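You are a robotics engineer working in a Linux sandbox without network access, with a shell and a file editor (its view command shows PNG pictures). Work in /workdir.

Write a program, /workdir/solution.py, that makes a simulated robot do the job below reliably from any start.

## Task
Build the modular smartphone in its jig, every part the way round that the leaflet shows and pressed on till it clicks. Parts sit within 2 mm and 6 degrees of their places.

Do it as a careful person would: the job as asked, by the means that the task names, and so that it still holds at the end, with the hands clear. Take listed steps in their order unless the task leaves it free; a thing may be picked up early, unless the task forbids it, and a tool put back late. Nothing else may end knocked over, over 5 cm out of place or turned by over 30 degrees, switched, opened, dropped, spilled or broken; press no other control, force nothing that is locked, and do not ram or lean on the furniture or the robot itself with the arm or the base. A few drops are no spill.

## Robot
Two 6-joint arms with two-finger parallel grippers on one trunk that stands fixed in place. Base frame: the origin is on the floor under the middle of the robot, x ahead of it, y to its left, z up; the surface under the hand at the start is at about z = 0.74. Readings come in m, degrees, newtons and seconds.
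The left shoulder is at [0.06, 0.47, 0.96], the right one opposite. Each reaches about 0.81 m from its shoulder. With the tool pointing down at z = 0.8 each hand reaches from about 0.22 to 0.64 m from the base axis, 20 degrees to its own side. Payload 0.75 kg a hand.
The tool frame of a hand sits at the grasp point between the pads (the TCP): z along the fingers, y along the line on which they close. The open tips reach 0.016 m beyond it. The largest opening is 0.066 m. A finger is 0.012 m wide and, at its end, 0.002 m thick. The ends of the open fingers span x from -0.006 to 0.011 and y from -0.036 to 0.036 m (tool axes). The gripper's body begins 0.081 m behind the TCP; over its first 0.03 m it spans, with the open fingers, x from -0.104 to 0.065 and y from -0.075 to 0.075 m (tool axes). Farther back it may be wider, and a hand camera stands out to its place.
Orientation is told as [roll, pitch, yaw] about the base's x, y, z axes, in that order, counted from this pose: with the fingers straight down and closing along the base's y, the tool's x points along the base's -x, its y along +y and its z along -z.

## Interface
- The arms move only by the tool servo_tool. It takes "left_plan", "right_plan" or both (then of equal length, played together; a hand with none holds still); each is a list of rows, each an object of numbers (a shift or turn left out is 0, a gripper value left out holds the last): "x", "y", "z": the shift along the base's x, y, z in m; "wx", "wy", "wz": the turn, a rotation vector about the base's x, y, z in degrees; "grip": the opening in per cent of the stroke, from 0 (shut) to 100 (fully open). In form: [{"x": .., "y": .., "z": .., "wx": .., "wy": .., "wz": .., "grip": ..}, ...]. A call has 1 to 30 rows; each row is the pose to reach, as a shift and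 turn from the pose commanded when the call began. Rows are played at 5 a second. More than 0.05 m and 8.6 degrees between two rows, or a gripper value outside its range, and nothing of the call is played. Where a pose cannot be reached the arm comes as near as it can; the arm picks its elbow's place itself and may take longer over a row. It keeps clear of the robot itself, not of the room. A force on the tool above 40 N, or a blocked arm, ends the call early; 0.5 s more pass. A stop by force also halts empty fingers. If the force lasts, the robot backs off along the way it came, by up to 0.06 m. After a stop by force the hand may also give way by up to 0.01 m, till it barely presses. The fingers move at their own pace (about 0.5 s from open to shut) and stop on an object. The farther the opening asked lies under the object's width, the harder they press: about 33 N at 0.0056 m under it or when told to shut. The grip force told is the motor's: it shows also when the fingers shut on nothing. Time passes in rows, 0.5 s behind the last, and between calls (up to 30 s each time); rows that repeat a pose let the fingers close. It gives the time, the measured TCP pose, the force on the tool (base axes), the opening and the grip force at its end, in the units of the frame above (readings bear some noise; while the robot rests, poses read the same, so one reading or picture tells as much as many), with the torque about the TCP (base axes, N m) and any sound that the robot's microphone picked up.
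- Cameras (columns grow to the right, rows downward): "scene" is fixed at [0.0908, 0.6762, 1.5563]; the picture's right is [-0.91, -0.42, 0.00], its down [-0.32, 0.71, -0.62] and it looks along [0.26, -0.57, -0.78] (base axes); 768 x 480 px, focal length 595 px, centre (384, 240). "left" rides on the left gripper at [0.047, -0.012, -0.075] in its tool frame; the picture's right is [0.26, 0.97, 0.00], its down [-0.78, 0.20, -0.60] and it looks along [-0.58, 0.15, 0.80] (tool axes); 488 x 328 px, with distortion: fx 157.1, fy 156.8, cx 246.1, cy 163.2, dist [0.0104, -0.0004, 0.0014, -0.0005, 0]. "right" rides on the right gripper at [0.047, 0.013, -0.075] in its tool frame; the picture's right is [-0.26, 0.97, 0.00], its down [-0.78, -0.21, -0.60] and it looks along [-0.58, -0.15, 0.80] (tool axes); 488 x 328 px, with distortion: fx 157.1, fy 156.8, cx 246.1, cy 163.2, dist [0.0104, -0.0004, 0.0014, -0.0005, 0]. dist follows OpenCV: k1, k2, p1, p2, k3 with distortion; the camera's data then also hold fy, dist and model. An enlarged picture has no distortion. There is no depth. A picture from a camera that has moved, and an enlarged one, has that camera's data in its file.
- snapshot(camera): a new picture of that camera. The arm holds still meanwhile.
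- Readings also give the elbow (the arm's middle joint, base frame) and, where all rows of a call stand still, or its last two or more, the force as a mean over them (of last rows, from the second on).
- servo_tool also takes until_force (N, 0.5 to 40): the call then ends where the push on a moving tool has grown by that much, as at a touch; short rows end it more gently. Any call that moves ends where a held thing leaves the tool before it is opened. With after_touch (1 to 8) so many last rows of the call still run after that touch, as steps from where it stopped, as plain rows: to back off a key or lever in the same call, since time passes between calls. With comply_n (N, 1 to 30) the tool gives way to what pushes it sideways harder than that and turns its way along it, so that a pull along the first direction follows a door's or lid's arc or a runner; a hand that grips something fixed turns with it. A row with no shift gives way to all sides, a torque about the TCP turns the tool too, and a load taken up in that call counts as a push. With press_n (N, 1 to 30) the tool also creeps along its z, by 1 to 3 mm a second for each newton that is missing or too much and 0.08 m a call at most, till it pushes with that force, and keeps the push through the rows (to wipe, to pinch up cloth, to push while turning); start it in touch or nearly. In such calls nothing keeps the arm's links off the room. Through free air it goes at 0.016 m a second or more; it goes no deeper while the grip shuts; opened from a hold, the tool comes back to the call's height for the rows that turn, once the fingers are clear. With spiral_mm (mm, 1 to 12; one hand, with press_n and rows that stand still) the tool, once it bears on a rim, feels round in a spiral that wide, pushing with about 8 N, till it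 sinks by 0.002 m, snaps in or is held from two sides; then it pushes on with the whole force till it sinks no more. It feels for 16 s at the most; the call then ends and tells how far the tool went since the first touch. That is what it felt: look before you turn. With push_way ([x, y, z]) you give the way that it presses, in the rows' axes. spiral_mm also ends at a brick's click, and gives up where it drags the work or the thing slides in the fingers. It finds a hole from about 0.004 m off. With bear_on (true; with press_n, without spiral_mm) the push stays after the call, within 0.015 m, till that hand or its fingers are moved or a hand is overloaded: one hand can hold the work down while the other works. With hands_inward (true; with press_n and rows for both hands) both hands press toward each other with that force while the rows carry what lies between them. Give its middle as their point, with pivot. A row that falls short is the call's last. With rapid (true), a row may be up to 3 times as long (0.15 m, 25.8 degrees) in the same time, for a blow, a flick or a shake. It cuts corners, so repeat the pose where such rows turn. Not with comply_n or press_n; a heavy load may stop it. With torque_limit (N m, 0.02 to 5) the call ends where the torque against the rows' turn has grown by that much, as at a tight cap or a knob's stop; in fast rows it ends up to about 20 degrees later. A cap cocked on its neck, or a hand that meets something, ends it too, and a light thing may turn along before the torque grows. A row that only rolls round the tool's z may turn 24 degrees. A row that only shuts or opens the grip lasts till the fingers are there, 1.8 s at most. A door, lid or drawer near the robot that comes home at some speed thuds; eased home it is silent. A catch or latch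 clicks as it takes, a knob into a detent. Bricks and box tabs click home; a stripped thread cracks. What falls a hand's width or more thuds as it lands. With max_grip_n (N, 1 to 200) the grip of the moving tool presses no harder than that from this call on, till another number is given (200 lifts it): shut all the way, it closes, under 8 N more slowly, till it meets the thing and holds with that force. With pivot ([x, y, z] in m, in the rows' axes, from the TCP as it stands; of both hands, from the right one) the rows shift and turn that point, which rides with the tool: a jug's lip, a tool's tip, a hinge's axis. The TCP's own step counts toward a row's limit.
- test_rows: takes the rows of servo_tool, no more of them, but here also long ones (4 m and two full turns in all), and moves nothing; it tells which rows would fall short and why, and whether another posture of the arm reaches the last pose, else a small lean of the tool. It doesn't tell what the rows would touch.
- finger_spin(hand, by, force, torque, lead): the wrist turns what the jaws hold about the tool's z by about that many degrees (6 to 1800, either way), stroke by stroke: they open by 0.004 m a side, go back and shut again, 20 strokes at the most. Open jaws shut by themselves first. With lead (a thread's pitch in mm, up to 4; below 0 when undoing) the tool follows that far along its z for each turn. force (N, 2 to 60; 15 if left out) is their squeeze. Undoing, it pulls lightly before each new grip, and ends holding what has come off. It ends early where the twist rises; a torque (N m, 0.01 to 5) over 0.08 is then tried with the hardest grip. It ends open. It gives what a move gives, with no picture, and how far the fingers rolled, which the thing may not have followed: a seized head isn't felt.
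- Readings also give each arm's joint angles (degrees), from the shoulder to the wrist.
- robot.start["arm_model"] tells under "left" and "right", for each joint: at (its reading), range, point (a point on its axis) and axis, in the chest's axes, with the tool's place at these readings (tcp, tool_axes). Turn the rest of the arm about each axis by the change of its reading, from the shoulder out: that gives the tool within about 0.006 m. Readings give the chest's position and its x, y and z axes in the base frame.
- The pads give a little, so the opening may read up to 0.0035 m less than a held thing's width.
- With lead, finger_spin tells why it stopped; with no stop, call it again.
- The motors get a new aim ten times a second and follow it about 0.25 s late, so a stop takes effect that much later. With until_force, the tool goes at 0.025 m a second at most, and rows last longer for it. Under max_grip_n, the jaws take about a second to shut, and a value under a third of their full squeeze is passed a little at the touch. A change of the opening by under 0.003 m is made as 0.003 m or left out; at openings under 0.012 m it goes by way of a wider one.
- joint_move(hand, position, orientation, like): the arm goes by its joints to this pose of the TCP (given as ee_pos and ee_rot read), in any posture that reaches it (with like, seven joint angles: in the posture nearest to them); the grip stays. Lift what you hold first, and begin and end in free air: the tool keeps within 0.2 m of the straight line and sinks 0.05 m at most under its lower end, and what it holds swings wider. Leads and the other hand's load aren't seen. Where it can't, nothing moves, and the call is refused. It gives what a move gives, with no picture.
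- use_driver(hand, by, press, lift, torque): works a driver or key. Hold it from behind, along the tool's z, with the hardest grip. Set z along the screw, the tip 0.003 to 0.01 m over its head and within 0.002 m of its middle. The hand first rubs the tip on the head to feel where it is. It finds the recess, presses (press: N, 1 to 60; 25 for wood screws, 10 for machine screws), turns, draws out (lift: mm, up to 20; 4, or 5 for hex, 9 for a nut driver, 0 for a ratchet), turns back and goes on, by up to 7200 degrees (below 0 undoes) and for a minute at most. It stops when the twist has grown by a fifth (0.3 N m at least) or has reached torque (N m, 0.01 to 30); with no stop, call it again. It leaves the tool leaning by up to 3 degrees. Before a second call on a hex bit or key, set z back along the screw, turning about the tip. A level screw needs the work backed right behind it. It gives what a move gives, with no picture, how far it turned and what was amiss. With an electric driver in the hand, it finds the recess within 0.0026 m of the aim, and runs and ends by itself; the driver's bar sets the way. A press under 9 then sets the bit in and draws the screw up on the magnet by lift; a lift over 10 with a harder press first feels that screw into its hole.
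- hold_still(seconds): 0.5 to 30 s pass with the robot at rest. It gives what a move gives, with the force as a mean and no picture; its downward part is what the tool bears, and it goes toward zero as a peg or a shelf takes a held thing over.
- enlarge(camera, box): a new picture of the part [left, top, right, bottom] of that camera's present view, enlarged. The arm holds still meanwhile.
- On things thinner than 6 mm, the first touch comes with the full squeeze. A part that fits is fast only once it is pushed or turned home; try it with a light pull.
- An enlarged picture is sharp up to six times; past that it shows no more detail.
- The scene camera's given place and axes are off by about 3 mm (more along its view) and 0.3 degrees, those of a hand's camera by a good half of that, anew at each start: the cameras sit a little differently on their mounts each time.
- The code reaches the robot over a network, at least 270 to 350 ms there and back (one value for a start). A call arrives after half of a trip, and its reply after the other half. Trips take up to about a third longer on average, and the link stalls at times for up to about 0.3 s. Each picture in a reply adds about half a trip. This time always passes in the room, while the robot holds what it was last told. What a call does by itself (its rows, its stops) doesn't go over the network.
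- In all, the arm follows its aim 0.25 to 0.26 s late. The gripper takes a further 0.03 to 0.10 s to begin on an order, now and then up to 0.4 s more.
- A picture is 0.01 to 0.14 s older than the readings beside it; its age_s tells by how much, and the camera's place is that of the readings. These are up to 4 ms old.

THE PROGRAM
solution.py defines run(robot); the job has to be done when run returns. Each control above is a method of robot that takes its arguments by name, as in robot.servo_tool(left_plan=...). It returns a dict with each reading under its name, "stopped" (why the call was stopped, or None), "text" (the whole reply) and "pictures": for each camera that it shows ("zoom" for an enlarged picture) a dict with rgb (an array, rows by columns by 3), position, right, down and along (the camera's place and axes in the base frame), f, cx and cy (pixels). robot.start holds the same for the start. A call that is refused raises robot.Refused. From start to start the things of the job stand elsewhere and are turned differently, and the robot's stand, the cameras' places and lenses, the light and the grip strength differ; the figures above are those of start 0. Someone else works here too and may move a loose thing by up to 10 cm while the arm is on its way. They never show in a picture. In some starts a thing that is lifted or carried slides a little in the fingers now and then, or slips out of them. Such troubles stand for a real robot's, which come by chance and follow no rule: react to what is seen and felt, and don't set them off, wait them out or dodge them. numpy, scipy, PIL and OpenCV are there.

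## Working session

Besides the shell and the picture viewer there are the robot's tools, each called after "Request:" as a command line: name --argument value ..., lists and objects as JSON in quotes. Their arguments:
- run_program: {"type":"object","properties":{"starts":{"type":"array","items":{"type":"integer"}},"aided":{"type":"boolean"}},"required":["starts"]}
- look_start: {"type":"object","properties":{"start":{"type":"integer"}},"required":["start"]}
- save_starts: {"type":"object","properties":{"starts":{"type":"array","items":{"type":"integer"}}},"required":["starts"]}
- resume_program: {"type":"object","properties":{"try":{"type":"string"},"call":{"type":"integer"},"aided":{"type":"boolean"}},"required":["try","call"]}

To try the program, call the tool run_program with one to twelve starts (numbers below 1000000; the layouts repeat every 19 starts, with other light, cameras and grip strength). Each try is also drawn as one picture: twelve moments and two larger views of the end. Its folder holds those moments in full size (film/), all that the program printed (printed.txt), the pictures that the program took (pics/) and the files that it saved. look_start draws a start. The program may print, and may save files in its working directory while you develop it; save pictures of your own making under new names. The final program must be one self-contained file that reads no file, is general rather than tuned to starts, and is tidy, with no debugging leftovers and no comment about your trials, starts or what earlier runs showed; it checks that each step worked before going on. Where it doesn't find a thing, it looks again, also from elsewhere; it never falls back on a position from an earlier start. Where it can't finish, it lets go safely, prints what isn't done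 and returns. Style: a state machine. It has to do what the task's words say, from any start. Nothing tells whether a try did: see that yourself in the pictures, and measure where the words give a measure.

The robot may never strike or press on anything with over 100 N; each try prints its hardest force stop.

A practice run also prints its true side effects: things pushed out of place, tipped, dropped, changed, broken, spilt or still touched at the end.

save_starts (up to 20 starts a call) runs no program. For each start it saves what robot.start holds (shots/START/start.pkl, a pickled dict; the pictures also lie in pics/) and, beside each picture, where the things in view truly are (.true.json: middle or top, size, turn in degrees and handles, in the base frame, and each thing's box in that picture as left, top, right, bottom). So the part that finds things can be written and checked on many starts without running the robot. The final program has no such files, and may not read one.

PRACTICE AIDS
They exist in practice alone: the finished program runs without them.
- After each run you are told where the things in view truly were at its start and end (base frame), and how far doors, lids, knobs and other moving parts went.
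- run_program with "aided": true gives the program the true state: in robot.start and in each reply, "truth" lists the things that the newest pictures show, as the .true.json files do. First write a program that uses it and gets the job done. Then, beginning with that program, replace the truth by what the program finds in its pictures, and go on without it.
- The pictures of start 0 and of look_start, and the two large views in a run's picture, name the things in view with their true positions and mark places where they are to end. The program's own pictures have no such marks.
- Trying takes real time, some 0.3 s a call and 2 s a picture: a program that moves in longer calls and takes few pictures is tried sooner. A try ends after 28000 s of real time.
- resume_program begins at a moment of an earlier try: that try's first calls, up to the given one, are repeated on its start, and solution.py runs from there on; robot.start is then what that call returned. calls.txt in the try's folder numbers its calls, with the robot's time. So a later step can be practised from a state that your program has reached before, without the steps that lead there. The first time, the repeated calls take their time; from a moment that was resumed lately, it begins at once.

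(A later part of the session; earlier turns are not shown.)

```bash
cd /workdir; sed -n 1,240p dev/p5_task.py
```

```text
# ------------------------------------------------------------------- bench

LANDMARKS, LOOSE = ("jig", *BOARDS), ("back shell", "battery")
AROUND = np.array([(0, 0), (-50, 70), (-50, -70), (40, 70), (40, -70)])  # where to look for what was moved
MIDDLE, EXTENT = np.array([400.0, 0.0, 0.0]), 620  # the part of the bench that the arms can get at
# Places for the left hand that are out of the way; those for the right one lie opposite.
PARKING = (300, 440, 980)
ASIDE = ((280, 110, 1050), PARKING, (330, 700, 980))

# How far things may be off along and about their axes.
LYING_FLAT = (10, 10, 8, 0.3, 0.3, 4)
LYING_ANYHOW = (8, 8, 4, 10, 10, 8)
ON_ITS_POST = (2, 2, 0.3, 0.3, 0.3, 3)
LYING_LEVEL = (4, 4, 0.8, 0.7, 0.7, 6)
IN_THE_FINGERS = (1.5, 1.5, 0.5, 0.5, 1, 2)


def moved(bodies, motion):
    return [body.moved(motion @ body.pose) for body in bodies]


def square(point, half):
    return ring(*point[:2], 2 * half, 2 * half, point[2])


def gap(part, place):
    """How far the corners of a part are from where they are to be, seen from above."""
    return np.abs(apply(inverse(place), part.around(0)[:4]) - part.moved(np.eye(4)).around(0)[:4])[:, :2].max()


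def identify(picture, bodies, others, doubt, last=None):
    """Fits bodies that were found by their outline in each way round, level and leaning, and returns the best fit.
    Among ways round that look alike it takes the one that is nearest to the pose in which they were last seen."""
    frame = bodies[0].pose
    leans = [(0, 0), (14, 0), (-14, 0), (0, 14), (0, -14)] if doubt[3] > 1 else [(0, 0)]
    starts = [frame @ pose(turn=about("xyz", (*lean, yaw))) @ inverse(frame) for lean in leans for yaw in (0, 180, 90, 270)]
    fits = [Fit(picture, bodies, others, frame, doubt, (32, 24, 12, 6, 3, 2), start) for start in starts]
    return max(fits, key=lambda fit: fit.score - (0 if last is None else abs(yaw_of(fit.motion @ frame @ inverse(last))) / 2000))


def laid_down(part, eye, others, span=50):
    """Slides a part along the line of sight, by up to span mm, till it lies on what is under it. Returns that pose."""
    length, width, _ = SIZES[part.name]
    underside = apply(part.pose, [(x * length, y * width, 0) for x in np.linspace(-0.45, 0.45, 7) for y in np.linspace(-0.45, 0.45, 7)])
    shifts = np.arange(-span, span, 0.25)[:, None] * unit(part.pose[:3, 3] - eye)
    points = underside + shifts[:, None]
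    touches = np.minimum(distance(points, others), points[..., 2] - TABLE).min(1) < 0
    return pose(shifts[np.argmax(touches)] * touches.any()) @ part.pose


def turned_like(name, at, last):
    """Of the poses in which a part looks the same, the one that is turned most like the last."""
    turn = yaw_of(inverse(at) @ last)
    return at @ flat(0, 0, 0, turn - wrap(turn, SYMMETRY.get(name, 360)))


class Bench:
    """What is known of the things on the bench, and the looks and moves that keep it up to date."""

    def __init__(self, robot):
        self.robot = robot
        self.arms = [Arm(robot, side) for side in ("left", "right")]
        self.scene = Picture(robot.start["pictures"]["scene"])
        self.things = {}
        self.bases = {}  # the landmark on which a part sits in its proper place
        self.front = None  # where the bench ends toward the robot

    @property
    def jig(self):
        return self.things["jig"].pose

    def seat(self, name):
        return self.jig @ pose(SEATS[name])

    def group(self, name):
        return [self.things[name]] + [self.things[part] for part, base in self.bases.items() if base == name]

    def besides(self, bodies):
        return [body for body in self.things.values() if body.name not in [other.name for other in bodies]]

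    def cross(self, arm, tip, opening=None):
        """Takes a hand to a pose, over the top of everything on the bench."""
        shifts = [np.maximum((CLEAR - end[0, 3], 0, CARRY - arm.lowest(end)), 0) for end in (arm.tip, tip)]
        ends = [pose(shift) @ end for shift, end in zip(shifts, (arm.tip, tip)) if shift.max() > 1]
        near = np.all(np.abs(arm.miss(tip)) < (10, 10, 99, 10, 10, 10))
        arm.travel(*([] if near else ends), tip, opening=opening)

    def park(self, arm, place=PARKING):
        tip = pose(place * np.array([1, np.sign(arm.shoulder[1]), 1]), FINGERS_DOWN)
        if np.linalg.norm(arm.miss(tip)[:3]) > 70:
            self.cross(arm, tip)

    def go(self, arm, tip, opening=None):
        """Takes a hand to a pose, with the other one out of its way."""
        self.park(self.arms[arm is self.arms[0]])
        self.cross(arm, tip, opening)

    def overlook(self, names):
        """Looks for these things with the scene camera, with the arms now here, now there. Tells whether all were found."""
        missing = list(names)
        for place in ASIDE:
            for arm in self.arms:
                self.park(arm, place)
            self.scene = Picture(self.robot.snapshot(camera="scene")["pictures"]["scene"]).moved(self.scene.pose)
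            missing = [name for name in missing if not self.spot(name)]
            if not missing:
                break
        return not missing

    def spot(self, name):
        """Looks for one thing in the scene camera's picture. A landmark lies flat on the bench, which tells about the camera's place."""
        at = pose(MIDDLE + (TABLE + FLOOR_HEIGHT * (name == "jig")) * UP)
        if name in self.things:
            bodies = moved(self.group(name), at @ inverse(self.things[name].pose))
        else:
            bodies = [Body(name, at)] + [Body(part, at @ pose((x, y, POST_TOP))) for part, (x, y) in BOARDS.get(name, {}).items()]
        others = self.besides(bodies) + [ROBOT]
        grain = np.clip(SIZES[name][1] / 28, 1, 3)
        for motion in search(self.scene, bodies, others if name in LANDMARKS else [], at[:3, 3], EXTENT, range(0, 360, 6), grain, 3):
            guess = moved(bodies, motion)
            picture = enlarge(self.robot, "scene", self.scene, guess[0].around(20))
            fit = identify(picture, guess, others, LYING_FLAT if name in LANDMARKS else LYING_ANYHOW)
            if fit.score > 0.65:
                found = fit.motion @ guess[0].pose
                level = flat(*found[:2, 3], at[2, 3], yaw_of(found)) @ inverse(found) if name in LANDMARKS else np.eye(4)
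                self.scene.pose = level @ self.scene.pose
                self.things.update({body.name: body for body in moved(guess, level @ fit.motion)})
                self.bases.update({body.name: name for body in bodies[1:]})
                if name in SEATS:
                    self.things[name].pose = laid_down(self.things[name], self.scene.pose[:3, 3], others[:-1])
                return True
        return False

    def find_front(self):
        """Follows the bare bench in the scene camera's picture from the things toward the robot, and returns where it ends."""
        things = list(self.things.values())
        corners = np.vstack([body.corners() for body in things])
        low, high = corners.min(0), corners.max(0)
        xs, ys = np.meshgrid(np.arange(high[0], low[0] - 90, -3), np.arange(low[1], high[1], 3), indexing="ij")
        ground = np.dstack([xs, ys, TABLE + 0 * xs])
        colours, shown = np.log(np.abs(self.scene.colours(self.scene.project(ground)[0])) + 20), self.scene.shows(ground)
        between = colours[shown & (xs > low[0]) & (distance(ground, things) > 10)]
        colour = np.median(between[between[:, 2] > np.median(between[:, 2]) - 0.2], axis=0)
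        bare = np.sum(shown & (np.abs(colours - colour).max(-1) < 0.3), axis=1) > 15
        return xs[np.cumprod(bare | (xs[:, 0] > low[0])).sum() - 1, 0]

    def orient(self, arm):
        """Learns from two looks at the jig where an arm truly is."""
        for height, turns in ((110, (0,)), (90, (-60, 60))):
            self.go(*easiest([arm], viewpoints([arm], self.jig[:3, 3], height, turns), self.jig), STROKE)
            if not arm.oriented and not arm.calibrate():
                raise Trouble("the fingertips aren't seen")
            self.take_bearings(arm, "jig")

    def take_bearings(self, arm, name=None):
        """Learns from a picture of a landmark, the nearest one if none is named, where a hand truly is."""
        tip = arm.tip
        below = np.r_[tip[:2, 3], TABLE + POST_TOP]
        away, name = (0, name) if name else min((distance(below, [self.things[name]]), name) for name in LANDMARKS)
        if away > 40:
            return
        group = self.group(name)
        others = arm.bodies() + self.besides(group + arm.bodies())
        hidden = [np.abs(body.corners() - below)[:, :2].max() for body in others if body.name in SEATS and distance(tip[:3, 3], [body]) < 30]
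        picture = arm.photo(square(below, max([40 + away, *hidden]) + 30) if tip[2, 3] < CARRY + 25 else group[0].around(30))
        doubt = (3, 3, 1.5, 0.5, 0.5, 0.6) if arm.oriented else (15, 15, 15, 5, 5, 5)
        fit = match(picture, group, others, pose(tip[:3, 3]), doubt, 25 if arm.oriented else 70, 8)
        if fit.score < 0.45:
            raise Trouble(f"the {name} isn't seen")
        seen = inverse(fit.motion) @ tip
        miss = difference(tip, seen)
        if name != "jig" and (np.hypot(*miss[:2]) > 6 or abs(miss[5]) > 1.5):
            slide = flat(*tip[:2, 3], 0, miss[5]) @ flat(*-seen[:2, 3], 0)
            for body in group:
                body.pose = slide @ body.pose
            seen = slide @ seen
        arm.learn(seen @ inverse(arm.tip_in_tool), (1.5, 1.5, 1, 0.3, 0.3, 0.4))

    def locate(self, arm, part):
        """Fits a part near the place where it is thought to lie. A loose one is taken to lie level on what is
        under it, unless it clearly leans. Tells whether it is there."""
        picture, others, seat = arm.photo(part.around(6)), self.besides([part]), self.seat(part.name)
        level, loose = part.moved(flat(*part.pose[:3, 3], yaw_of(part.pose))), part.name not in self.bases
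        if gap(level, seat) < 2.5:
            level.pose[2, 3] = seat[2, 3] + RESTING_HEIGHT
        elif loose:
            level.pose = laid_down(level, picture.pose[:3, 3], others, 6)
        fit = match(picture, [level], arm.bodies() + others, level.pose, LYING_LEVEL if loose else ON_ITS_POST, 8, 12)
        score, found = fit.score, fit.motion @ level.pose
        if loose and score < 0.85:
            fit = match(picture, [part], arm.bodies() + others, part.pose, LYING_ANYHOW, 8, 12)
            if fit.score > score + 0.08:
                score, found = fit.score, fit.motion @ part.pose
        if score > 0.5:
            part.pose = found
        return score > 0.5

    def check_hold(self, arm):
        """Measures how the part sits in the fingers. Tells whether it is seen there."""
        *hand, part = arm.bodies()
        fit = match(arm.photo(part.around(5)), [part], hand + self.besides([part]), arm.tip, IN_THE_FINGERS, 6, 8)
        if fit.score > 0.45:
            arm.held.pose = inverse(arm.tip) @ fit.motion @ part.pose
        return fit.score > 0.45

    def seek(self, name, places, last):
        """Looks for a part around these places with the hands' cameras. Tells whether it was found."""
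        half, others = np.hypot(*SIZES[name][:2]) / 2, list(self.things.values())
        for place in places:
            point = np.r_[place, TABLE + POST_TOP]
            tips = viewpoints(self.arms, point, 55, (-30, 0, 30))
            if not any(np.isfinite(strain(arm, tips, self.jig)).any() for arm in self.arms):
                continue
            arm, tip = easiest(self.arms, tips, self.jig)
            self.go(arm, tip, STROKE)
            self.take_bearings(arm)
            guess = Body(name, pose(point))
            picture = arm.photo(square(point, 65 + half))
            for motion in search(picture, [guess], arm.bodies(), point, 65, range(0, 360, 10), max(0.6, half / 30), 4):
                part = guess.moved(motion @ guess.pose)
                part.pose = laid_down(part, picture.pose[:3, 3], others)
                fit = identify(arm.photo(part.around(8)), [part], arm.bodies() + others, LYING_ANYHOW, last)
                if fit.score > 0.65:
                    self.things[name] = part.moved(turned_like(name, fit.motion @ part.pose, self.jig if last is None else last))
                    return True
        return False

    def find(self, name):
        """Looks for a part where it was last seen, then with the scene camera, then all over the bench."""
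        self.bases.pop(name, None)
        last = self.things.pop(name).pose if name in self.things else None
        near = [] if last is None else last[:2, 3] + AROUND
        everywhere = itertools.product(np.arange(self.front + 70, self.jig[0, 3] + 170, 110), self.jig[1, 3] + np.arange(-440, 390, 110))
        return self.seek(name, near, last) or self.overlook([name]) or self.seek(name, everywhere, last)


# ----------------------------------------------------------- state machine
```

```bash
cd /workdir; sed -n 241,460p dev/p5_task.py; cat dev/dbg.py dev/mk.sh
```

```text
PAD_GIVE = 1.2  # the opening reads that much less than the width of what is held
PUSHES = (12, 20, 28, 33, 37)
TROUBLES_ALLOWED, PLANS_ALLOWED, PRESSES_ALLOWED = 8, 30, 5  # for each part


class Assembly:
    """The state machine. Each state is a method that returns the next one."""

    def __init__(self, robot):
        self.bench = Bench(robot)
        self.to_do = list(SEATS)
        self.arm = self.route = None
        self.troubles = self.plans = self.presses = 0

    @property
    def part(self):
        return self.bench.things[self.to_do[0]]

    @property
    def clicked(self):
        """Whether one more catch has taken than has let go."""
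        return sum(arm.clicks - len(arm.pops) for arm in self.bench.arms) > 0

    @property
    def gripping(self):
        return abs(self.arm.opening + PAD_GIVE - self.route.width) < 2

    def run(self):
        state = self.survey
        while state:
            try:
                state = state()
            except (Trouble, self.bench.robot.Refused) as trouble:
                print(f"{self.to_do[0] if self.to_do else 'parking'}: {trouble}")
                self.troubles += 1
                if self.troubles > TROUBLES_ALLOWED + 3:
                    break
                state = self.recover if self.troubles <= TROUBLES_ALLOWED and self.to_do else self.give_up
        print("Not done: " + ", ".join(self.to_do) if self.to_do else "The phone is built.")

    def survey(self):
        """Finds what lies on the bench with the scene camera, and where the arms truly are."""
        bench = self.bench
        bench.overlook([name for name in (*LANDMARKS, *LOOSE) if name in BOARDS or name not in bench.things])
        if not all(name in bench.things for name in LANDMARKS):
            raise Trouble("the jig or a board isn't seen")
        bench.front = bench.front or bench.find_front()
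        for arm in bench.arms:
            bench.orient(arm)
        return self.plan

    def plan(self):
        """Decides what the present part needs next."""
        bench, name = self.bench, self.to_do[0]
        self.plans += 1
        if self.clicked:
            return self.advance
        if self.plans > PLANS_ALLOWED:
            return self.give_up
        if name not in bench.things:
            return self.find
        if gap(self.part, bench.seat(name)) < 1.5 and self.presses < PRESSES_ALLOWED:
            return self.press
        self.route = Route(self.part, bench.seat(name), bench.besides([self.part]), bench.arms, bench.jig, bench.front)
        self.arm = self.route.arm
        return self.pick

    def pick(self):
        bench, arm, part, route = self.bench, self.arm, self.part, self.route
        planned = part.pose
        bench.go(arm, raised(part.pose @ route.grip, 30), route.width + route.spare)
        bench.take_bearings(arm)
        if not bench.locate(arm, part):
            return self.find
        if np.abs(difference(part.pose, planned)).max() > 8:
            return self.plan
        arm.settle(raised(part.pose @ route.grip, 10), (1.5, 1.5, 1.2))
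        if not bench.locate(arm, part):
            return self.find
        arm.settle(part.pose @ route.grip, (1.2, 0.6, 1.2), touch=2.0)
        bench.bases.pop(part.name, None)
        arm.grip(route.width - 6)
        if not self.gripping:
            raise Trouble("the fingers didn't close on the part")
        arm.held, self.presses = part.moved(inverse(arm.tip) @ part.pose), 0
        arm.step(raised(arm.tip, max(CARRY - 20 - part.pose[2, 3], 12)))
        bench.check_hold(arm)
        return self.set_down

    def set_down(self):
        bench, arm, last = self.bench, self.arm, self.route.last
        goal = raised(self.route.goal, RESTING_HEIGHT * last)

        def above(height=0.0):
            return raised(goal @ inverse(arm.held.pose), height)

        def measure():
            bench.take_bearings(arm)
            if not bench.check_hold(arm) and last:
                raise Trouble("the part isn't seen in the fingers")

        def within(tolerance):
            return gap(arm.bodies()[-1], goal) < tolerance + 2 * (not last)

        bench.go(arm, above(23))
        measure()
        arm.settle(above(7), (1.5, 1.5, 0.8))
        measure()
        for attempt in arm.landings(above, 0.7, 14):
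            down = within(2.0) and arm.bears_at(goal[2, 3])
            if self.clicked or down and within(0.8) or attempt % 4 == 3:
                arm.ease_off()
                if self.clicked:
                    return self.release
                measure()
                if down and within(0.8):
                    return self.release
        raise Trouble("the part doesn't come down in its place")

    def release(self):
        arm = self.arm
        self.part.pose = arm.bodies()[-1].pose
        arm.held = None
        arm.grip(self.route.width + 4)
        arm.step(raised(arm.tip, 12))
        return self.plan if self.clicked else self.inspect

    def inspect(self):
        bench, arm = self.bench, self.arm
        arm.travel(raised(arm.tip, 8), opening=max(arm.opening, 35))
        bench.take_bearings(arm)
        return self.plan if bench.locate(arm, self.part) else self.find

    def press(self):
        """Presses the present part, at first gently. If a catch was heard to let go, the parts near that place get their turn."""
        bench, seated = self.bench, self.bench.group("jig")[1:]
        pops = [place for arm in bench.arms for place in arm.pops]
        suspects = [self.part] + sorted(seated, key=lambda body: min([distance(place, [body]) for place in pops], default=0))[:3 * bool(pops)]
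        part = suspects[self.presses % len(suspects)]
        self.presses += 1
        arm, tip = pressing_pose(part.name, bench.seat(part.name), [body for body in seated if body is not part], bench.arms, bench.jig)
        self.arm = arm
        bench.go(arm, raised(tip, 16), 0)
        bench.take_bearings(arm)
        arm.settle(raised(tip, 6), (1.5, 1.5, 1.5))
        for _ in arm.landings(lambda: tip, 1.5, 10):
            if self.clicked:
                break
            if np.hypot(*arm.miss(tip)[:2]) < 1.1:
                arm.press(PUSHES[:3 + self.presses // 2])
                break
        arm.step(raised(arm.tip, 12))
        return self.plan if self.clicked else self.inspect

    def advance(self):
        bench, name = self.bench, self.to_do.pop(0)
        bench.things[name], bench.bases[name] = Body(name, bench.seat(name)), "jig"
        print(f"{name}: clicked into its seat")
        self.troubles = self.plans = self.presses = 0
        for arm in bench.arms:
            arm.clicks, arm.pops = 0, []
        return self.plan if self.to_do else self.finish

    def find(self):
        if not self.bench.find(self.to_do[0]):
            raise Trouble("the part isn't found")
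        return self.plan

    def recover(self):
        """Backs off upward, and goes on according to what the hand still holds."""
        arm = self.arm
        if not arm:
            return self.survey
        if arm.held and (self.clicked or not self.gripping):
            self.part.pose, arm.held = arm.bodies()[-1].pose, None
        if arm.squeezing and not arm.held:
            arm.grip(arm.opening + 5)
        arm.step(raised(arm.tip, max(CARRY - arm.lowest(arm.tip), 0)))
        if arm.held:
            return self.put_aside
        if self.clicked:
            return self.plan
        return self.survey if self.troubles % 3 == 0 else self.find

    def put_aside(self):
        """Chooses a free place where what the hand holds can be set down, to be taken anew."""
        bench, arm = self.bench, self.arm
        part = arm.bodies()[-1]
        places = np.array(resting_places(part, bench.besides([part]), bench.arms, bench.front))
        _, tip = easiest([arm], places @ inverse(arm.held.pose), bench.jig)
        self.route.goal, self.route.last = tip @ arm.held.pose, False
        return self.set_down

    def give_up(self):
        """Lowers what the hand still holds onto what is under it, and lets go."""
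        arm = self.arm
        if arm and arm.held:
            part = arm.bodies()[-1]
            down = laid_down(part, part.pose[:3, 3] + UP, self.bench.besides([part])) @ inverse(arm.held.pose)
            arm.held = None
            try:
                arm.step(down)
            finally:
                arm.grip(arm.opening + 6)
        return self.finish

    def finish(self):
        for arm in self.bench.arms:
            self.bench.park(arm)


def run(robot):
    Assembly(robot).run()
"""development harness: logs calls, fits and states"""
import sys; sys.path.insert(0,'/workdir/dev')
import numpy as np, pickle, os, time, cv2, traceback, functools
np.set_printoptions(precision=2,suppress=True,linewidth=200)
class Logged:
    def __init__(s,robot): s._r=robot; s.start=robot.start; s.Refused=robot.Refused; s.log=[]; s.n=0; s.last=robot.start; s.truth=None
    def __getattr__(s,name):
        f=getattr(s._r,name)
        def call(**k):
            s.n+=1; r=f(**k)
            s.log.append((s.n,name,k,{a:b for a,b in r.items() if a not in('pictures',)}))
            if 'time' in r: s.last=r
            if r.get('truth'): s.truth=r['truth']
            extra=[l for l in r['text'].split('\n') if l.startswith(('heard','stopped','Stopped')) or 'out of reach' in l]
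            if extra or r.get('stopped'): say('   !!',s.n,r.get('stopped'),extra)
            return r
        return call
import io
STATES={}
class P(pickle.Pickler):
    def persistent_id(s,o):
        if isinstance(o,Logged): return ('robot',0)
        if isinstance(o,np.ndarray) and o.ndim==3 and o.size>1e5: return ('rgb',0)
        if isinstance(o,list):
            import sol
            for k,v in sol.SHAPES.items():
                if v is o: return ('shape',k)
def dumps(o):
    f=io.BytesIO(); P(f).dump(o); return f.getvalue()
def loads(b,robot):
    import sol
    class U(pickle.Unpickler):
        def persistent_load(s,k): return robot if k[0]=='robot' else sol.SHAPES[k[1]] if k[0]=='shape' else None
    return U(io.BytesIO(b)).load()
def resume(robot,run,n,name):
    import glob
    A=loads(pickle.load(open(sorted(glob.glob(f'/workdir/runs/{run}*/states.pkl'))[0],'rb'))[n,name],robot); robot.n=n
    for o,d in [(A,dict(presses=0))]+[(a,dict(pops=[],keep_off=20.,squeezing=False)) for a in A.bench.arms]:
        for k,v in d.items(): o.__dict__.setdefault(k,v)
    A.survey=getattr(A,name); return A
FITS=[]; PICS=[]; LOG=sys.stdout
def say(*a): print(*a,file=LOG,flush=True)
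def patch(sol,robot):
    init=sol.Fit.__init__
    def new(self,picture,bodies,others,frame,doubt,reaches,start=np.eye(4)):
        init(self,picture,bodies,others,frame,doubt,reaches,start)
        if not PICS or PICS[-1][0] is not picture.rgb:
            if PICS: PICS[-1][0]=None
            PICS.append([picture.rgb,cv2.imencode('.png',picture.rgb.astype(np.uint8))[1]])
        lite=lambda B:[(x.name,x.pose,x.solids is sol.FINGERS[1]) for x in B]
        FITS.append(dict(n=robot.n,pic=len(PICS)-1,cam=(picture.f,picture.centre,picture.pose),bodies=lite(bodies),others=lite(others),frame=frame,doubt=doubt,reaches=reaches,start=start,motion=self.motion,score=self.score,found=self.found))
        say('      fit#%d @%d'%(len(FITS)-1,robot.n),bodies[0].name,'%.2f'%self.score,sol.to_vector(sol.inverse(frame)@self.motion@frame))
    sol.Fit.__init__=new
    def wrap(cls,name,after):
        f=getattr(cls,name)
        @functools.wraps(f)
        def g(self,*a,**k):
            n=robot.n
            try: return f(self,*a,**k)
            finally: after(self,name,robot.n-n,*a)
        setattr(cls,name,g)
    def moved(arm,name,calls,*a):
        tips=[x for x in a if isinstance(x,np.ndarray) and x.shape==(4,4)]
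        say('    %s %s @%d (%d)'%(arm.side[0].upper(),name,robot.n,calls),arm.miss(tips[-1]) if tips else arm.tip[:3,3],'Fz %.1f open %.1f'%(arm.force[2],arm.opening),'r %.0f'%np.hypot(*(arm.tip[:3,3]-arm.shoulder)[:2]))
    for n in('travel','settle','land','press','grip','ease_off'): wrap(sol.Arm,n,moved)
    def state(name):
        f=getattr(sol.Assembly,name)
        @functools.wraps(f)
        def g(self):
            say('== %s %s @%d t=%.0f'%(name,self.to_do[:1],robot.n,robot.last['time']))
            self.__dict__.pop('survey',None)
            if name in('plan','set_down','press','find','recover'): STATES[robot.n,name]=dumps(self)
            try: r=f(self)
            except sol.Trouble as t: say('   TROUBLE',t); raise
            if name=='plan' and r==self.pick: say('   route',self.arm.side,'tilt %.0f'%(180-sol.tilt_of(self.route.grip)),'width',self.route.width,'+',self.route.spare,'cost %.1f'%self.route.cost,'seat' if self.route.last else self.route.goal[:3,3],'from',self.part.pose[:3,3],'yaw %.0f tilt %.0f'%(sol.yaw_of(self.part.pose),sol.tilt_of(self.part.pose)))
            if name=='inspect' and self.to_do[0] in self.bench.things: say('   in seat',sol.to_vector(sol.inverse(self.bench.seat(self.to_do[0]))@self.part.pose))
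            return r
        setattr(sol.Assembly,name,g)
    for n,f in list(vars(sol.Assembly).items()):
        if callable(f) and f.__code__.co_argcount==1 and not n.startswith('_') and n not in('run',): state(n)
def harness(robot,sol,body):
    global LOG
    LOG=open('log.txt','w')
    r=Logged(robot); patch(sol,r)
    try: body(r)
    finally:
        LOG.flush(); pickle.dump(STATES,open('states.pkl','wb'))
        pickle.dump((robot.start,r.log),open('log.pkl','wb')); pickle.dump((FITS,[p[1] for p in PICS]),open('fits.pkl','wb'))
#!/bin/bash
# mk.sh [run call state]: builds sol.py and a logging solution.py
cd /workdir; python dev/build.py
if [ -n "$1" ]; then B="dbg.resume(robot,'$1',$2,'$3').run()"; else B="Assembly(robot).run()"; fi
cat > solution.py <<EOT
import sys; sys.path.insert(0,'/workdir/dev')
import dbg, sol
from sol import *
def run(robot): dbg.harness(robot,sol,body)
def body(robot): $B
EOT
```

```bash
cd /workdir; ls runs | tail -12; head -60 runs/029_start27/log.txt | cut -c1-170; cat tmp/fv.py
```

```text
025_start8
026_start18
027_start8
028_start8
029_start21
029_start25
029_start26
029_start27
029_start33
029_start34
029_start36
029_start37
== survey ['battery'] @0 t=0
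    L travel @1 (1) [ 0.44 -0.65 -1.59  0.2   0.2   0.1 ] Fz 1.5 open 65.9 r 423
    R travel @2 (1) [-0.68 -1.56 -0.69 -0.2   0.3   0.1 ] Fz -2.9 open 65.9 r 420
      fit#0 @4 jig 0.95 [ 1.09  2.63 -4.48 -0.08  0.   -0.05]
      fit#1 @4 jig 0.58 [  1.1    2.56  -4.2    0.     0.12 179.96]
      fit#2 @4 jig 0.11 [ 0.14  2.78  0.88  0.   -0.   88.14]
      fit#3 @4 jig 0.12 [ -0.81  -0.1   -1.16   0.    -0.   -90.08]
      fit#4 @5 left board 0.75 [-0.47  0.22 -2.1  -0.06  0.03 -1.7 ]
      fit#5 @5 left board 0.40 [ -0.82   0.51  -3.07   0.01   0.06 178.29]
      fit#6 @5 left board 0.13 [ 0.07 -0.42 -0.12 -0.   -0.01 97.52]
      fit#7 @5 left board 0.21 [-15.68 -14.2   -0.9    0.01   0.   -91.46]
      fit#8 @6 right board 0.65 [-1.84 -0.47 -1.53 -0.01  0.01 -2.63]
      fit#9 @6 right board 0.40 [ -1.77  -0.38  -1.9    0.     0.01 177.37]
      fit#10 @6 right board 0.25 [ 12.56 -15.64  -2.3   -0.01  -0.01  87.42]
      fit#11 @6 right board 0.23 [ 12.41 -15.78  -0.05   0.01   0.   -92.57]
      fit#12 @7 back shell 0.81 [ 0.51  0.45  1.53 -0.18  0.35  3.34]
      fit#13 @7 back shell 0.58 [   0.52    0.4     1.48   -1.61   -0.93 -176.55]
      fit#14 @7 back shell 0.21 [ 4.98 -3.96  0.45  4.88 -0.7  82.79]
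      fit#15 @7 back shell 0.15 [  5.27   6.02   0.45  -3.97   0.   -86.07]
      fit#16 @7 back shell 0.81 [ 0.51  0.46  1.54 -0.07  0.34  3.34]
      fit#17 @7 back shell 0.58 [   0.53    0.36    1.58   -1.55   -1.3  -176.56]
      fit#18 @7 back shell 0.20 [-0.67 -2.07 -0.3  19.3   9.67 75.08]
      fit#19 @7 back shell 0.13 [  8.1    5.15   2.18   0.72  -8.64 -85.57]
      fit#20 @7 back shell 0.81 [ 0.51  0.44  1.5  -0.25  0.37  3.35]
      fit#21 @7 back shell 0.57 [   0.51    0.41    1.39   -1.63   -0.55 -176.56]
      fit#22 @7 back shell 0.17 [ 7.71 -4.71  1.42 -2.03 -4.3  88.2 ]
      fit#23 @7 back shell 0.18 [ -0.27   4.44   0.22 -19.32   9.44 -78.29]
      fit#24 @7 back shell 0.81 [ 0.48  0.45  1.46 -0.2   0.49  3.36]
      fit#25 @7 back shell 0.57 [   0.56    0.37    1.7    -1.     -1.04 -176.6 ]
      fit#26 @7 back shell 0.18 [ 4.35 -8.16  1.05 -5.77 12.08 83.34]
      fit#27 @7 back shell 0.25 [  3.86   9.1    3.18   3.14   9.21 -78.31]
      fit#28 @7 back shell 0.81 [ 0.54  0.43  1.67 -0.18  0.23  3.33]
      fit#29 @7 back shell 0.41 [   4.43    0.93   -0.87  -37.65   -1.43 -170.67]
      fit#30 @7 back shell 0.25 [ 6.03 -2.1   0.57 10.42 -4.31 99.77]
      fit#31 @7 back shell 0.13 [  4.6    2.99  -0.45 -12.54  -6.06 -81.37]
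      fit#32 @8 battery 1.00 [-0.11 -0.71 -4.41  1.04 -0.06  3.04]
      fit#33 @8 battery 0.67 [   0.25    0.57   -1.24   -0.11    2.17 -176.98]
      fit#34 @8 battery 0.36 [  7.04   0.1   -2.89 -48.82 -20.38  95.57]
      fit#35 @8 battery 0.22 [ 28.99   1.55  -3.3    2.56 -11.26 -83.58]
      fit#36 @8 battery 1.00 [-0.1  -0.73 -4.37  1.1  -0.01  3.02]
      fit#37 @8 battery 0.14 [  13.13    1.64   -2.83   23.35  -15.19 -169.93]
      fit#38 @8 battery 0.09 [16.71 -7.34 -1.63 24.15 -4.42 70.32]
      fit#39 @8 battery 0.67 [  1.34   0.38   0.63   2.28 -18.25 -82.19]
      fit#40 @8 battery 1.00 [-0.14 -0.73 -4.56  1.   -0.02  3.07]
      fit#41 @8 battery 0.16 [ 13.6   -5.04  -3.   -31.22 -12.86 176.66]
      fit#42 @8 battery 0.47 [  4.94   1.51   0.49 -32.4  -13.35  97.58]
      fit#43 @8 battery 0.16 [ 11.38  -0.    -7.47  28.72 -25.02 -76.53]
      fit#44 @8 battery 1.00 [-0.12 -0.74 -4.49  1.06  0.04  3.04]
      fit#45 @8 battery 0.47 [   6.05   -3.38    0.29   27.91  -10.45 -170.98]
      fit#46 @8 battery 0.23 [ -2.02   1.     0.58 -26.28  -1.7   95.58]
      fit#47 @8 battery 0.22 [  8.39  -3.37  -3.06  34.82 -21.84 -87.95]
      fit#48 @8 battery 1.00 [-0.06 -0.65 -4.26  1.06 -0.15  3.05]
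      fit#49 @8 battery 0.43 [   7.42    0.61   -2.16   -1.74    2.22 -177.15]
      fit#50 @8 battery 0.11 [ 12.56 -10.41  -4.7  -23.   -22.42  95.18]
      fit#51 @8 battery 0.61 [  4.92  -0.59  -1.68  11.55 -29.79 -78.07]
    R travel @9 (1) [ 1.06  1.32 -0.21  0.1  -0.2   0.2 ] Fz -0.4 open 65.9 r 243
    L travel @10 (1) [ 0.55  1.27  0.19  0.11 -0.25 -0.02] Fz -1.1 open 65.9 r 605
      fit#52 @11 finger 0.98 [ 0.04 -1.05 -2.01 -0.01 -0.    0.02]
      fit#53 @12 jig 0.13 [-1.85  0.86  0.79  0.16 -0.13  1.47]
      fit#54 @12 jig 0.97 [ 9.94 -4.19  2.07 -1.96 -0.31  1.33]
# usage: fv.py run cols zoom fitnumbers...   (run = glob prefix, e.g. 021 or 021_start3); 'r' suffix = raw picture
import sys; sys.path.insert(0,'/workdir/dev')
from v import *
def fits(run): return pickle.load(open(sorted(glob.glob(f'/workdir/runs/{run}*/fits.pkl'))[0],'rb'))
def bodies(l): return [ROBOT if n=="robot" else Body(n,T,FINGERS[1 if f else -1] if n=="finger" else None) for n,T,f in l]
def view(FF,i):
    F=FF[0][i]; p=Picture.__new__(Picture); p.rgb=cv2.imdecode(FF[1][F['pic']],1).astype(np.float32); p.size=np.array(p.rgb.shape[1::-1]); p.f,p.centre,p.pose=F['cam']
    return F,p,bodies(F['bodies']),bodies(F['others'])
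if __name__=='__main__':
    FF=fits(sys.argv[1]); ims=[]
    for i in sys.argv[4:]:
        F,p,b,o=view(FF,int(i.rstrip('r'))); z=float(sys.argv[3])*488/p.size[0]
        im=overlay(p,[x.moved(F['motion']@x.pose) for x in b],o,z=z) if i[-1]!='r' else cv2.resize((255*(p.rgb/255)**.7).astype(np.uint8),None,fx=z,fy=z,interpolation=cv2.INTER_CUBIC)
        cv2.putText(im,'%s @%d %.2f'%(i,F['n'],F['score']),(4,16),0,.55,(255,0,255),2); ims.append(im)
    tile(ims,int(sys.argv[2]))
```

```bash
cd /workdir; grep -n "TROUBLE\|!!\|== find\|== recover" runs/029_start21/log.txt | tail -50 | cut -c1-170
```

```text
127:   !! 59 None ['heard: snap']
183:   !! 97 None ['heard: snap']
234:   !! 128 None ['heard: snap']
286:   !! 161 None ['heard: snap']
343:   !! 196 None ['heard: snap']
397:   !! 230 None ['heard: snap']
420:   !! 243 stopped in row 9 (left hand): the held thing left the tool; the commanded pose is now the measured one ['stopped in row 9 (left hand): the held thing left t
422:   TROUBLE stopped in row 9 (left hand): the held thing left the tool; the commanded pose is now the measured one
423:== recover ['chip shield'] @243 t=522
424:== find ['chip shield'] @244 t=523
819:== find ['chip shield'] @283 t=589
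1061:== find ['chip shield'] @306 t=627
1158:   TROUBLE the fingers didn't close on the part
1159:== recover ['chip shield'] @322 t=657
1160:== find ['chip shield'] @323 t=662
1243:   TROUBLE the fingers didn't close on the part
1244:== recover ['chip shield'] @337 t=688
1291:   TROUBLE the fingers didn't close on the part
1292:== recover ['chip shield'] @364 t=770
1294:== find ['chip shield'] @366 t=776
1339:   TROUBLE the fingers didn't close on the part
1340:== recover ['chip shield'] @378 t=800
1342:== find ['chip shield'] @380 t=806
1427:   TROUBLE the fingers didn't close on the part
1428:== recover ['chip shield'] @394 t=834
1475:   TROUBLE the fingers didn't close on the part
1476:== recover ['chip shield'] @422 t=918
1478:== find ['chip shield'] @424 t=923
1563:   TROUBLE the fingers didn't close on the part
1564:== recover ['chip shield'] @443 t=960
1566:== find ['chip shield'] @445 t=966
1694:   TROUBLE the fingers didn't close on the part
```

```bash
cd /workdir; sed -n 60,110p runs/029_start27/log.txt | grep -v "fit#.* jig" | cut -c1-150; grep "finger" runs/029_start27/log.txt | head -12
```

```text
    L travel @13 (1) [-0.41 -1.16 -1.71 -0.21 -0.12  0.09] Fz -0.2 open 65.9 r 609
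    L travel @15 (1) [-0.67  1.33  1.53  0.17  0.15 -0.36] Fz -1.9 open 65.9 r 241
    R travel @16 (1) [ 0.29  1.66 -1.85  0.27 -0.08 -0.27] Fz -0.2 open 65.9 r 647
      fit#57 @17 finger 0.52 [ 3.52 -1.25 -5.19  0.   -0.   -0.  ]
   TROUBLE the fingertips aren't seen
== recover ['battery'] @17 t=71
== survey ['battery'] @17 t=71
    L travel @18 (1) [-1.19 -0.82 -1.41  0.23 -0.    0.19] Fz -2.1 open 65.9 r 422
    R travel @19 (1) [-0.67 -0.54  2.5   0.2  -0.1  -0.1 ] Fz 0.0 open 65.9 r 421
      fit#58 @21 left board 0.76 [ 2.44 -0.08  1.29 -0.03  0.03 -1.69]
      fit#59 @21 left board 0.41 [  2.01   0.34   0.03   0.02   0.02 178.3 ]
      fit#60 @21 left board 0.13 [ 2.44  0.32  0.22 -0.   -0.01 97.29]
      fit#61 @21 left board 0.22 [ 14.92 -13.86  -4.75   0.02  -0.   -91.74]
      fit#62 @22 right board 0.67 [-1.86 -0.51 -0.97 -0.    0.   -2.63]
      fit#63 @22 right board 0.40 [ -1.78  -0.42  -1.33  -0.     0.01 177.37]
      fit#64 @22 right board 0.26 [ 12.58 -15.61  -2.38  -0.    -0.01  87.41]
      fit#65 @22 right board 0.25 [ 12.44 -15.9   -0.19   0.01   0.   -92.58]
    R travel @23 (1) [-0.33 -0.84 -0.6  -0.1   0.1   0.3 ] Fz 0.1 open 65.9 r 242
    L travel @24 (1) [ 1.47  0.76  6.15 -0.39 -0.15  0.09] Fz -0.8 open 65.9 r 606
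    L travel @26 (1) [ 0.25  1.29 -5.17  0.28  0.36 -0.03] Fz -1.2 open 65.9 r 608
    L travel @28 (1) [-0.6  -2.4   0.9  -0.57 -0.07  0.02] Fz 0.8 open 65.9 r 242
    R travel @29 (1) [-0.26  1.18  1.23 -0.02  0.03  0.06] Fz 0.3 open 65.9 r 646
      fit#70 @30 finger 0.51 [ 3.51 -1.25 -5.2   0.   -0.   -0.  ]
   TROUBLE the fingertips aren't seen
== recover ['battery'] @30 t=119
== survey ['battery'] @30 t=119
    L travel @31 (1) [ 0.45  1.73 -1.46  0.45  0.53 -0.1 ] Fz -2.1 open 65.9 r 421
    R travel @32 (1) [ 2.04 -0.82 -1.79 -0.1   0.2  -0.1 ] Fz 0.0 open 65.9 r 422
      fit#71 @34 left board 0.76 [ 2.5  -0.12  1.05 -0.02  0.02 -1.68]
      fit#72 @34 left board 0.42 [  2.1    0.3   -0.16   0.01   0.02 178.32]
      fit#73 @34 left board 0.13 [ 2.15  0.38 -0.43 -0.   -0.01 97.03]
      fit#74 @34 left board 0.08 [  4.87 -10.61  -2.76   0.     0.   -85.35]
      fit#75 @35 right board 0.65 [-1.87 -0.52 -0.8   0.    0.   -2.63]
      fit#76 @35 right board 0.39 [ -1.79  -0.38  -1.25  -0.     0.01 177.37]
      fit#77 @35 right board 0.24 [ 12.6  -15.59  -2.51  -0.    -0.01  87.39]
      fit#78 @35 right board 0.22 [ 12.49 -15.75  -0.85   0.01   0.   -92.61]
      fit#79 @36 right board 0.32 [-11.67  -2.77 -31.78   0.02  -0.45   2.42]
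      fit#80 @36 right board 0.20 [  -7.56   -4.56  -22.03    0.31    0.06 -177.5 ]
      fit#81 @36 right board 0.13 [ 1.36 10.98 -3.97 -0.01 -0.02 85.09]
      fit#82 @36 right board 0.12 [ -3.48   1.2    5.66  -0.01   0.02 -96.02]
      fit#83 @37 right board 0.24 [  2.29 -15.36 -15.86   0.04  -0.15   2.71]
      fit#84 @37 right board 0.24 [   5.39  -14.83    0.23   -0.02   -0.03 -177.46]
      fit#85 @37 right board 0.28 [-10.26  -0.79   0.05  -0.04   0.01  92.62]
      fit#86 @37 right board 0.26 [-12.37  -1.09  -5.09   0.03  -0.09 -87.27]
      fit#52 @11 finger 0.98 [ 0.04 -1.05 -2.01 -0.01 -0.    0.02]
      fit#57 @17 finger 0.52 [ 3.52 -1.25 -5.19  0.   -0.   -0.  ]
   TROUBLE the fingertips aren't seen
      fit#70 @30 finger 0.51 [ 3.51 -1.25 -5.2   0.   -0.   -0.  ]
   TROUBLE the fingertips aren't seen
      fit#95 @48 finger 0.55 [ 3.49 -1.24 -5.25 -0.   -0.    0.  ]
   TROUBLE the fingertips aren't seen
      fit#108 @61 finger 0.52 [ 3.52 -1.24 -5.2   0.   -0.   -0.  ]
   TROUBLE the fingertips aren't seen
      fit#133 @79 finger 0.54 [ 3.3  -1.21 -6.4   0.   -0.   -0.  ]
   TROUBLE the fingertips aren't seen
      fit#146 @92 finger 0.55 [ 3.51 -1.24 -5.21  0.   -0.    0.  ]
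```

```bash
cd /workdir; sed -n 400,1165p runs/029_start21/log.txt | awk '!/fit#/ || ($0 ~ /chip shield/ && $5>=0.55) || /board/' | cut -c1-150 | head -120
```

```text
== advance ['red camera'] @232 t=498
== plan ['chip shield'] @232 t=498
   route left tilt 0 width 22.0 + 9 cost 0.5 seat from [413.91 540.27 752.  ] yaw -115 tilt 0
== pick ['chip shield'] @232 t=498
    L travel @233 (1) [-0.18 -1.89 -1.12 -0.21  0.43 -0.07] Fz -0.7 open 31.0 r 360
      fit#233 @234 left board 0.90 [-2.15 -1.   -0.14 -0.09 -0.14  0.02]
      fit#234 @234 left board 0.90 [-2.16 -1.   -0.14 -0.09 -0.14  0.02]
      fit#235 @235 chip shield 0.55 [ 0.07 -0.25 -0.    0.    0.01 -0.18]
      fit#236 @235 chip shield 0.55 [ 0.07 -0.25 -0.    0.    0.01 -0.18]
      fit#237 @235 chip shield 0.55 [ 0.07 -0.25 -0.    0.    0.01 -0.18]
    L settle @237 (2) [-0.74 -0.17 -0.19  0.11  0.63 -0.53] Fz -0.3 open 31.0 r 360
      fit#238 @238 chip shield 0.62 [-0.51  0.33 -0.    0.01 -0.02 -0.05]
      fit#239 @238 chip shield 0.62 [-0.51  0.33 -0.    0.01 -0.02 -0.05]
      fit#240 @238 chip shield 0.62 [-0.51  0.33  0.    0.01 -0.02 -0.05]
    L settle @239 (1) [ 0.79  0.04  0.42  0.21  0.19 -0.65] Fz -0.3 open 31.0 r 362
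    L grip @240 (1) [415.3  540.67 753.52] Fz -0.3 open 20.8 r 362
      fit#242 @242 chip shield 0.56 [-0.22  1.11  0.02 -0.1  -0.16  0.58]
      fit#243 @242 chip shield 0.57 [-0.22  1.11  0.03 -0.1  -0.18  0.57]
== set_down ['chip shield'] @242 t=518
   !! 243 stopped in row 9 (left hand): the held thing left the tool; the commanded pose is now the measured one ['stopped in row 9 (left hand): the h
    L travel @243 (1) [ 38.22 163.02   8.04  -0.34  -0.82 -16.38] Fz -0.2 open 16.1 r 338
   TROUBLE stopped in row 9 (left hand): the held thing left the tool; the commanded pose is now the measured one
== recover ['chip shield'] @243 t=522
== find ['chip shield'] @244 t=523
    L travel @245 (1) [-1.2  -0.64 -0.96 -0.15  0.23 -0.17] Fz -1.0 open 65.8 r 337
      fit#244 @246 left board 0.96 [ 1.55  0.87 -0.36  0.12 -0.24  0.03]
      fit#245 @246 left board 0.96 [ 1.55  0.87 -0.36  0.12 -0.24  0.03]
    L travel @252 (1) [ 2.27  0.09  0.93  0.1  -0.22 -0.21] Fz 0.1 open 65.8 r 294
      fit#326 @253 left board 0.85 [-0.18  0.04  0.09 -0.03 -0.25 -0.09]
      fit#327 @253 left board 0.85 [-0.18  0.04  0.09 -0.03 -0.25 -0.09]
      fit#386 @257 chip shield 0.59 [  1.1   -2.31   0.31   4.67 -12.52  89.29]
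    L travel @259 (1) [-0.99  1.87  0.19 -0.23 -0.03  0.37] Fz 0.3 open 65.8 r 300
      fit#408 @260 left board 0.92 [-0.01 -0.77 -0.45 -0.   -0.04  0.06]
      fit#409 @260 left board 0.92 [-0.01 -0.77 -0.45 -0.   -0.04  0.06]
      fit#450 @264 chip shield 0.65 [-1.28 -0.82 -0.06 -3.47  1.51  3.91]
      fit#453 @264 chip shield 0.61 [  0.48   1.23  -0.06  -5.78  -3.95 -85.  ]
      fit#457 @264 chip shield 0.56 [  1.95   1.45   0.72   5.96 -14.57 -83.86]
      fit#464 @264 chip shield 0.60 [ 0.65  1.2  -0.44 -3.88  6.28 94.77]
      fit#468 @264 chip shield 0.62 [ 0.47  1.25  0.04 -3.57  5.91 94.67]
      fit#469 @264 chip shield 0.61 [  0.61   1.2   -0.34  -6.16  -3.76 -85.03]
    L travel @266 (1) [-0.39  0.27 -0.76  0.24  0.22  0.06] Fz -0.1 open 65.8 r 380
      fit#490 @267 left board 0.92 [-0.21  1.25  0.8   0.01  0.03 -0.  ]
      fit#491 @267 left board 0.92 [-0.21  1.25  0.8   0.01  0.03 -0.  ]
    L travel @273 (1) [ 2.69 -0.32 -0.1  -0.18 -0.11 -0.37] Fz -0.9 open 65.8 r 391
      fit#576 @276 chip shield 0.60 [  1.     3.41   6.49 -10.37  11.42  89.18]
      fit#577 @276 chip shield 0.61 [  3.39   3.46   6.57 -10.53 -10.44 -89.79]
      fit#608 @277 chip shield 0.71 [  1.21   2.76   4.49 -15.59  14.97  88.98]
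      fit#612 @277 chip shield 0.58 [-1.11  4.94  7.82 -7.8   7.08 89.72]
== plan ['chip shield'] @277 t=573
   route left tilt 12 width 22.0 + 9 cost 1.0 seat from [394.39 331.44 762.  ] yaw -90 tilt 19
== pick ['chip shield'] @277 t=573
    L travel @278 (1) [-3.34  0.67 -0.36  0.37  0.2   0.23] Fz -0.5 open 30.7 r 358
    L settle @282 (2) [-0.59 -0.24 -0.95  0.08 -0.36  0.1 ] Fz -0.2 open 30.7 r 360
== find ['chip shield'] @283 t=589
    L travel @284 (1) [ 1.4   0.83 -0.14  0.44 -0.09 -0.06] Fz -1.2 open 65.8 r 363
      fit#632 @287 chip shield 0.57 [-0.38 -0.4  -1.71  3.35 -6.95 90.36]
      fit#633 @287 chip shield 0.57 [  0.49  -0.92  -0.99  -0.5   -0.1  -90.23]
      fit#637 @287 chip shield 0.62 [  0.27  -2.49   0.52   4.1    6.71 -91.08]
      fit#655 @288 chip shield 0.56 [  -2.3    -0.71   -2.28   15.5   -17.75 -176.87]
      fit#663 @288 chip shield 0.60 [  -1.88   -0.27   -1.54    9.12   -8.53 -178.62]
      fit#670 @289 chip shield 0.57 [  5.9   -0.72  10.43  -1.26 -15.02   0.39]
      fit#683 @289 chip shield 0.56 [   5.94   -0.95    8.88   27.99   -2.94 -176.64]
      fit#686 @289 chip shield 0.60 [  7.38  -0.61  12.69  -1.97 -21.94   1.18]
    L travel @291 (1) [-0.11 -1.74 -0.79 -0.03 -0.14  0.12] Fz -0.5 open 65.8 r 293
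      fit#710 @292 left board 0.95 [-1.31 -0.97 -0.18  0.   -0.09  0.09]
      fit#711 @292 left board 0.95 [-1.31 -0.97 -0.18  0.   -0.09  0.09]
    L travel @298 (1) [-0.84  1.98  0.11 -0.12  0.23 -0.28] Fz -0.6 open 65.8 r 350
      fit#807 @301 chip shield 0.64 [ -0.62   2.82  -2.83  -9.68  -0.17 179.65]
      fit#841 @303 chip shield 0.68 [ -4.1    4.58   7.38  14.83   0.93 -84.51]
      fit#844 @303 chip shield 0.60 [ -2.86   3.18   4.73   1.26 -12.09  94.13]
== plan ['chip shield'] @303 t=617
   route left tilt 4 width 22.0 + 9 cost 0.9 seat from [387.1  208.37 770.93] yaw -84 tilt 14
== pick ['chip shield'] @303 t=617
    L travel @304 (1) [ 0.76 -0.99  0.45 -0.26  0.11  0.23] Fz -0.3 open 30.7 r 420
== find ['chip shield'] @306 t=627
    L travel @307 (1) [ 0.49  0.63  0.44  0.29  0.08 -0.2 ] Fz -0.1 open 65.8 r 419
      fit#903 @311 chip shield 0.64 [  3.09  -3.77   1.01 -34.19 -42.17 -85.84]
      fit#904 @312 chip shield 0.62 [ 0.57 -1.09 -0.68 -0.98  1.99 -0.14]
      fit#905 @312 chip shield 0.61 [  0.64  -1.09  -0.47   1.88   1.48 179.85]
      fit#908 @312 chip shield 0.65 [ 0.76 -1.03 -0.07 -0.15 -0.09 -0.16]
      fit#913 @312 chip shield 0.62 [  0.39  -0.99  -1.15   6.45  -1.1  179.7 ]
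      fit#916 @312 chip shield 0.64 [-0.01  0.27 -1.08 -0.6  11.78 -0.24]
      fit#920 @312 chip shield 0.64 [ 0.83 -1.06  0.11 -0.67 -0.86 -0.11]
      fit#921 @312 chip shield 0.68 [ -0.01  -1.07  -1.07  18.45   0.87 178.82]
== plan ['chip shield'] @312 t=632
   route left tilt 8 width 22.0 + 9 cost 0.7 seat from [355.79 198.51 757.59] yaw -90 tilt 12
== pick ['chip shield'] @312 t=632
    L travel @313 (1) [ 1.57 -0.2   0.12 -0.2  -0.17  0.31] Fz -1.4 open 30.7 r 402
      fit#927 @315 chip shield 0.58 [-0.88  0.21 -1.06  0.05  0.75  0.04]
      fit#928 @315 chip shield 0.56 [-0.86  6.24 -1.1   0.08  0.66  0.1 ]
      fit#929 @315 chip shield 0.58 [ 0.14  0.18  1.54 -0.21  5.39 -0.01]
      fit#930 @315 chip shield 0.59 [-0.85  0.16 -2.19 -0.43 11.13 -0.01]
== plan ['chip shield'] @315 t=644
   route left tilt 0 width 22.0 + 9 cost 0.8 seat from [355.95 199.58 756.98] yaw -90 tilt 1
== pick ['chip shield'] @315 t=644
    L travel @316 (1) [-2.84  1.53  0.15  0.17  0.15  0.11] Fz -0.7 open 30.7 r 398
      fit#934 @318 chip shield 0.58 [ 0.51 -0.09 -1.36  0.06  0.82  0.02]
      fit#935 @318 chip shield 0.58 [ 0.51 -0.09 -1.36  0.06  0.82  0.02]
      fit#936 @318 chip shield 0.58 [ 0.51 -0.09 -1.36  0.06  0.82  0.02]
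      fit#937 @318 chip shield 0.58 [ 0.51 -0.29 -1.07  0.13 -1.54  0.01]
    L settle @319 (1) [-0.43 -0.93 -0.8  -0.01  0.09 -0.3 ] Fz -1.0 open 30.7 r 401
      fit#940 @320 chip shield 0.58 [ 0.91  0.29 -1.81  0.12  1.07  0.08]
      fit#941 @320 chip shield 0.58 [ 0.91  0.29 -1.81  0.11  1.07  0.08]
      fit#942 @320 chip shield 0.58 [ 0.91  0.29 -1.81  0.11  1.07  0.08]
      fit#943 @320 chip shield 0.60 [ 0.14  0.13 -0.09  0.47  1.21  0.19]
    L settle @321 (1) [ 0.35 -0.74  0.34 -0.24  0.23 -0.35] Fz -1.8 open 30.6 r 401
    L grip @322 (1) [350.71 196.38 758.57] Fz 1.1 open 16.5 r 399
   TROUBLE the fingers didn't close on the part
== recover ['chip shield'] @322 t=657
== find ['chip shield'] @323 t=662
    L travel @324 (1) [ 1.08  0.36  0.48  0.22 -0.08  0.16] Fz -0.7 open 65.5 r 401
```

```bash
cd /workdir; python tmp/fv.py 029_start27 2 1.6 57r 57 52r 52
```

```text
(no output)
```

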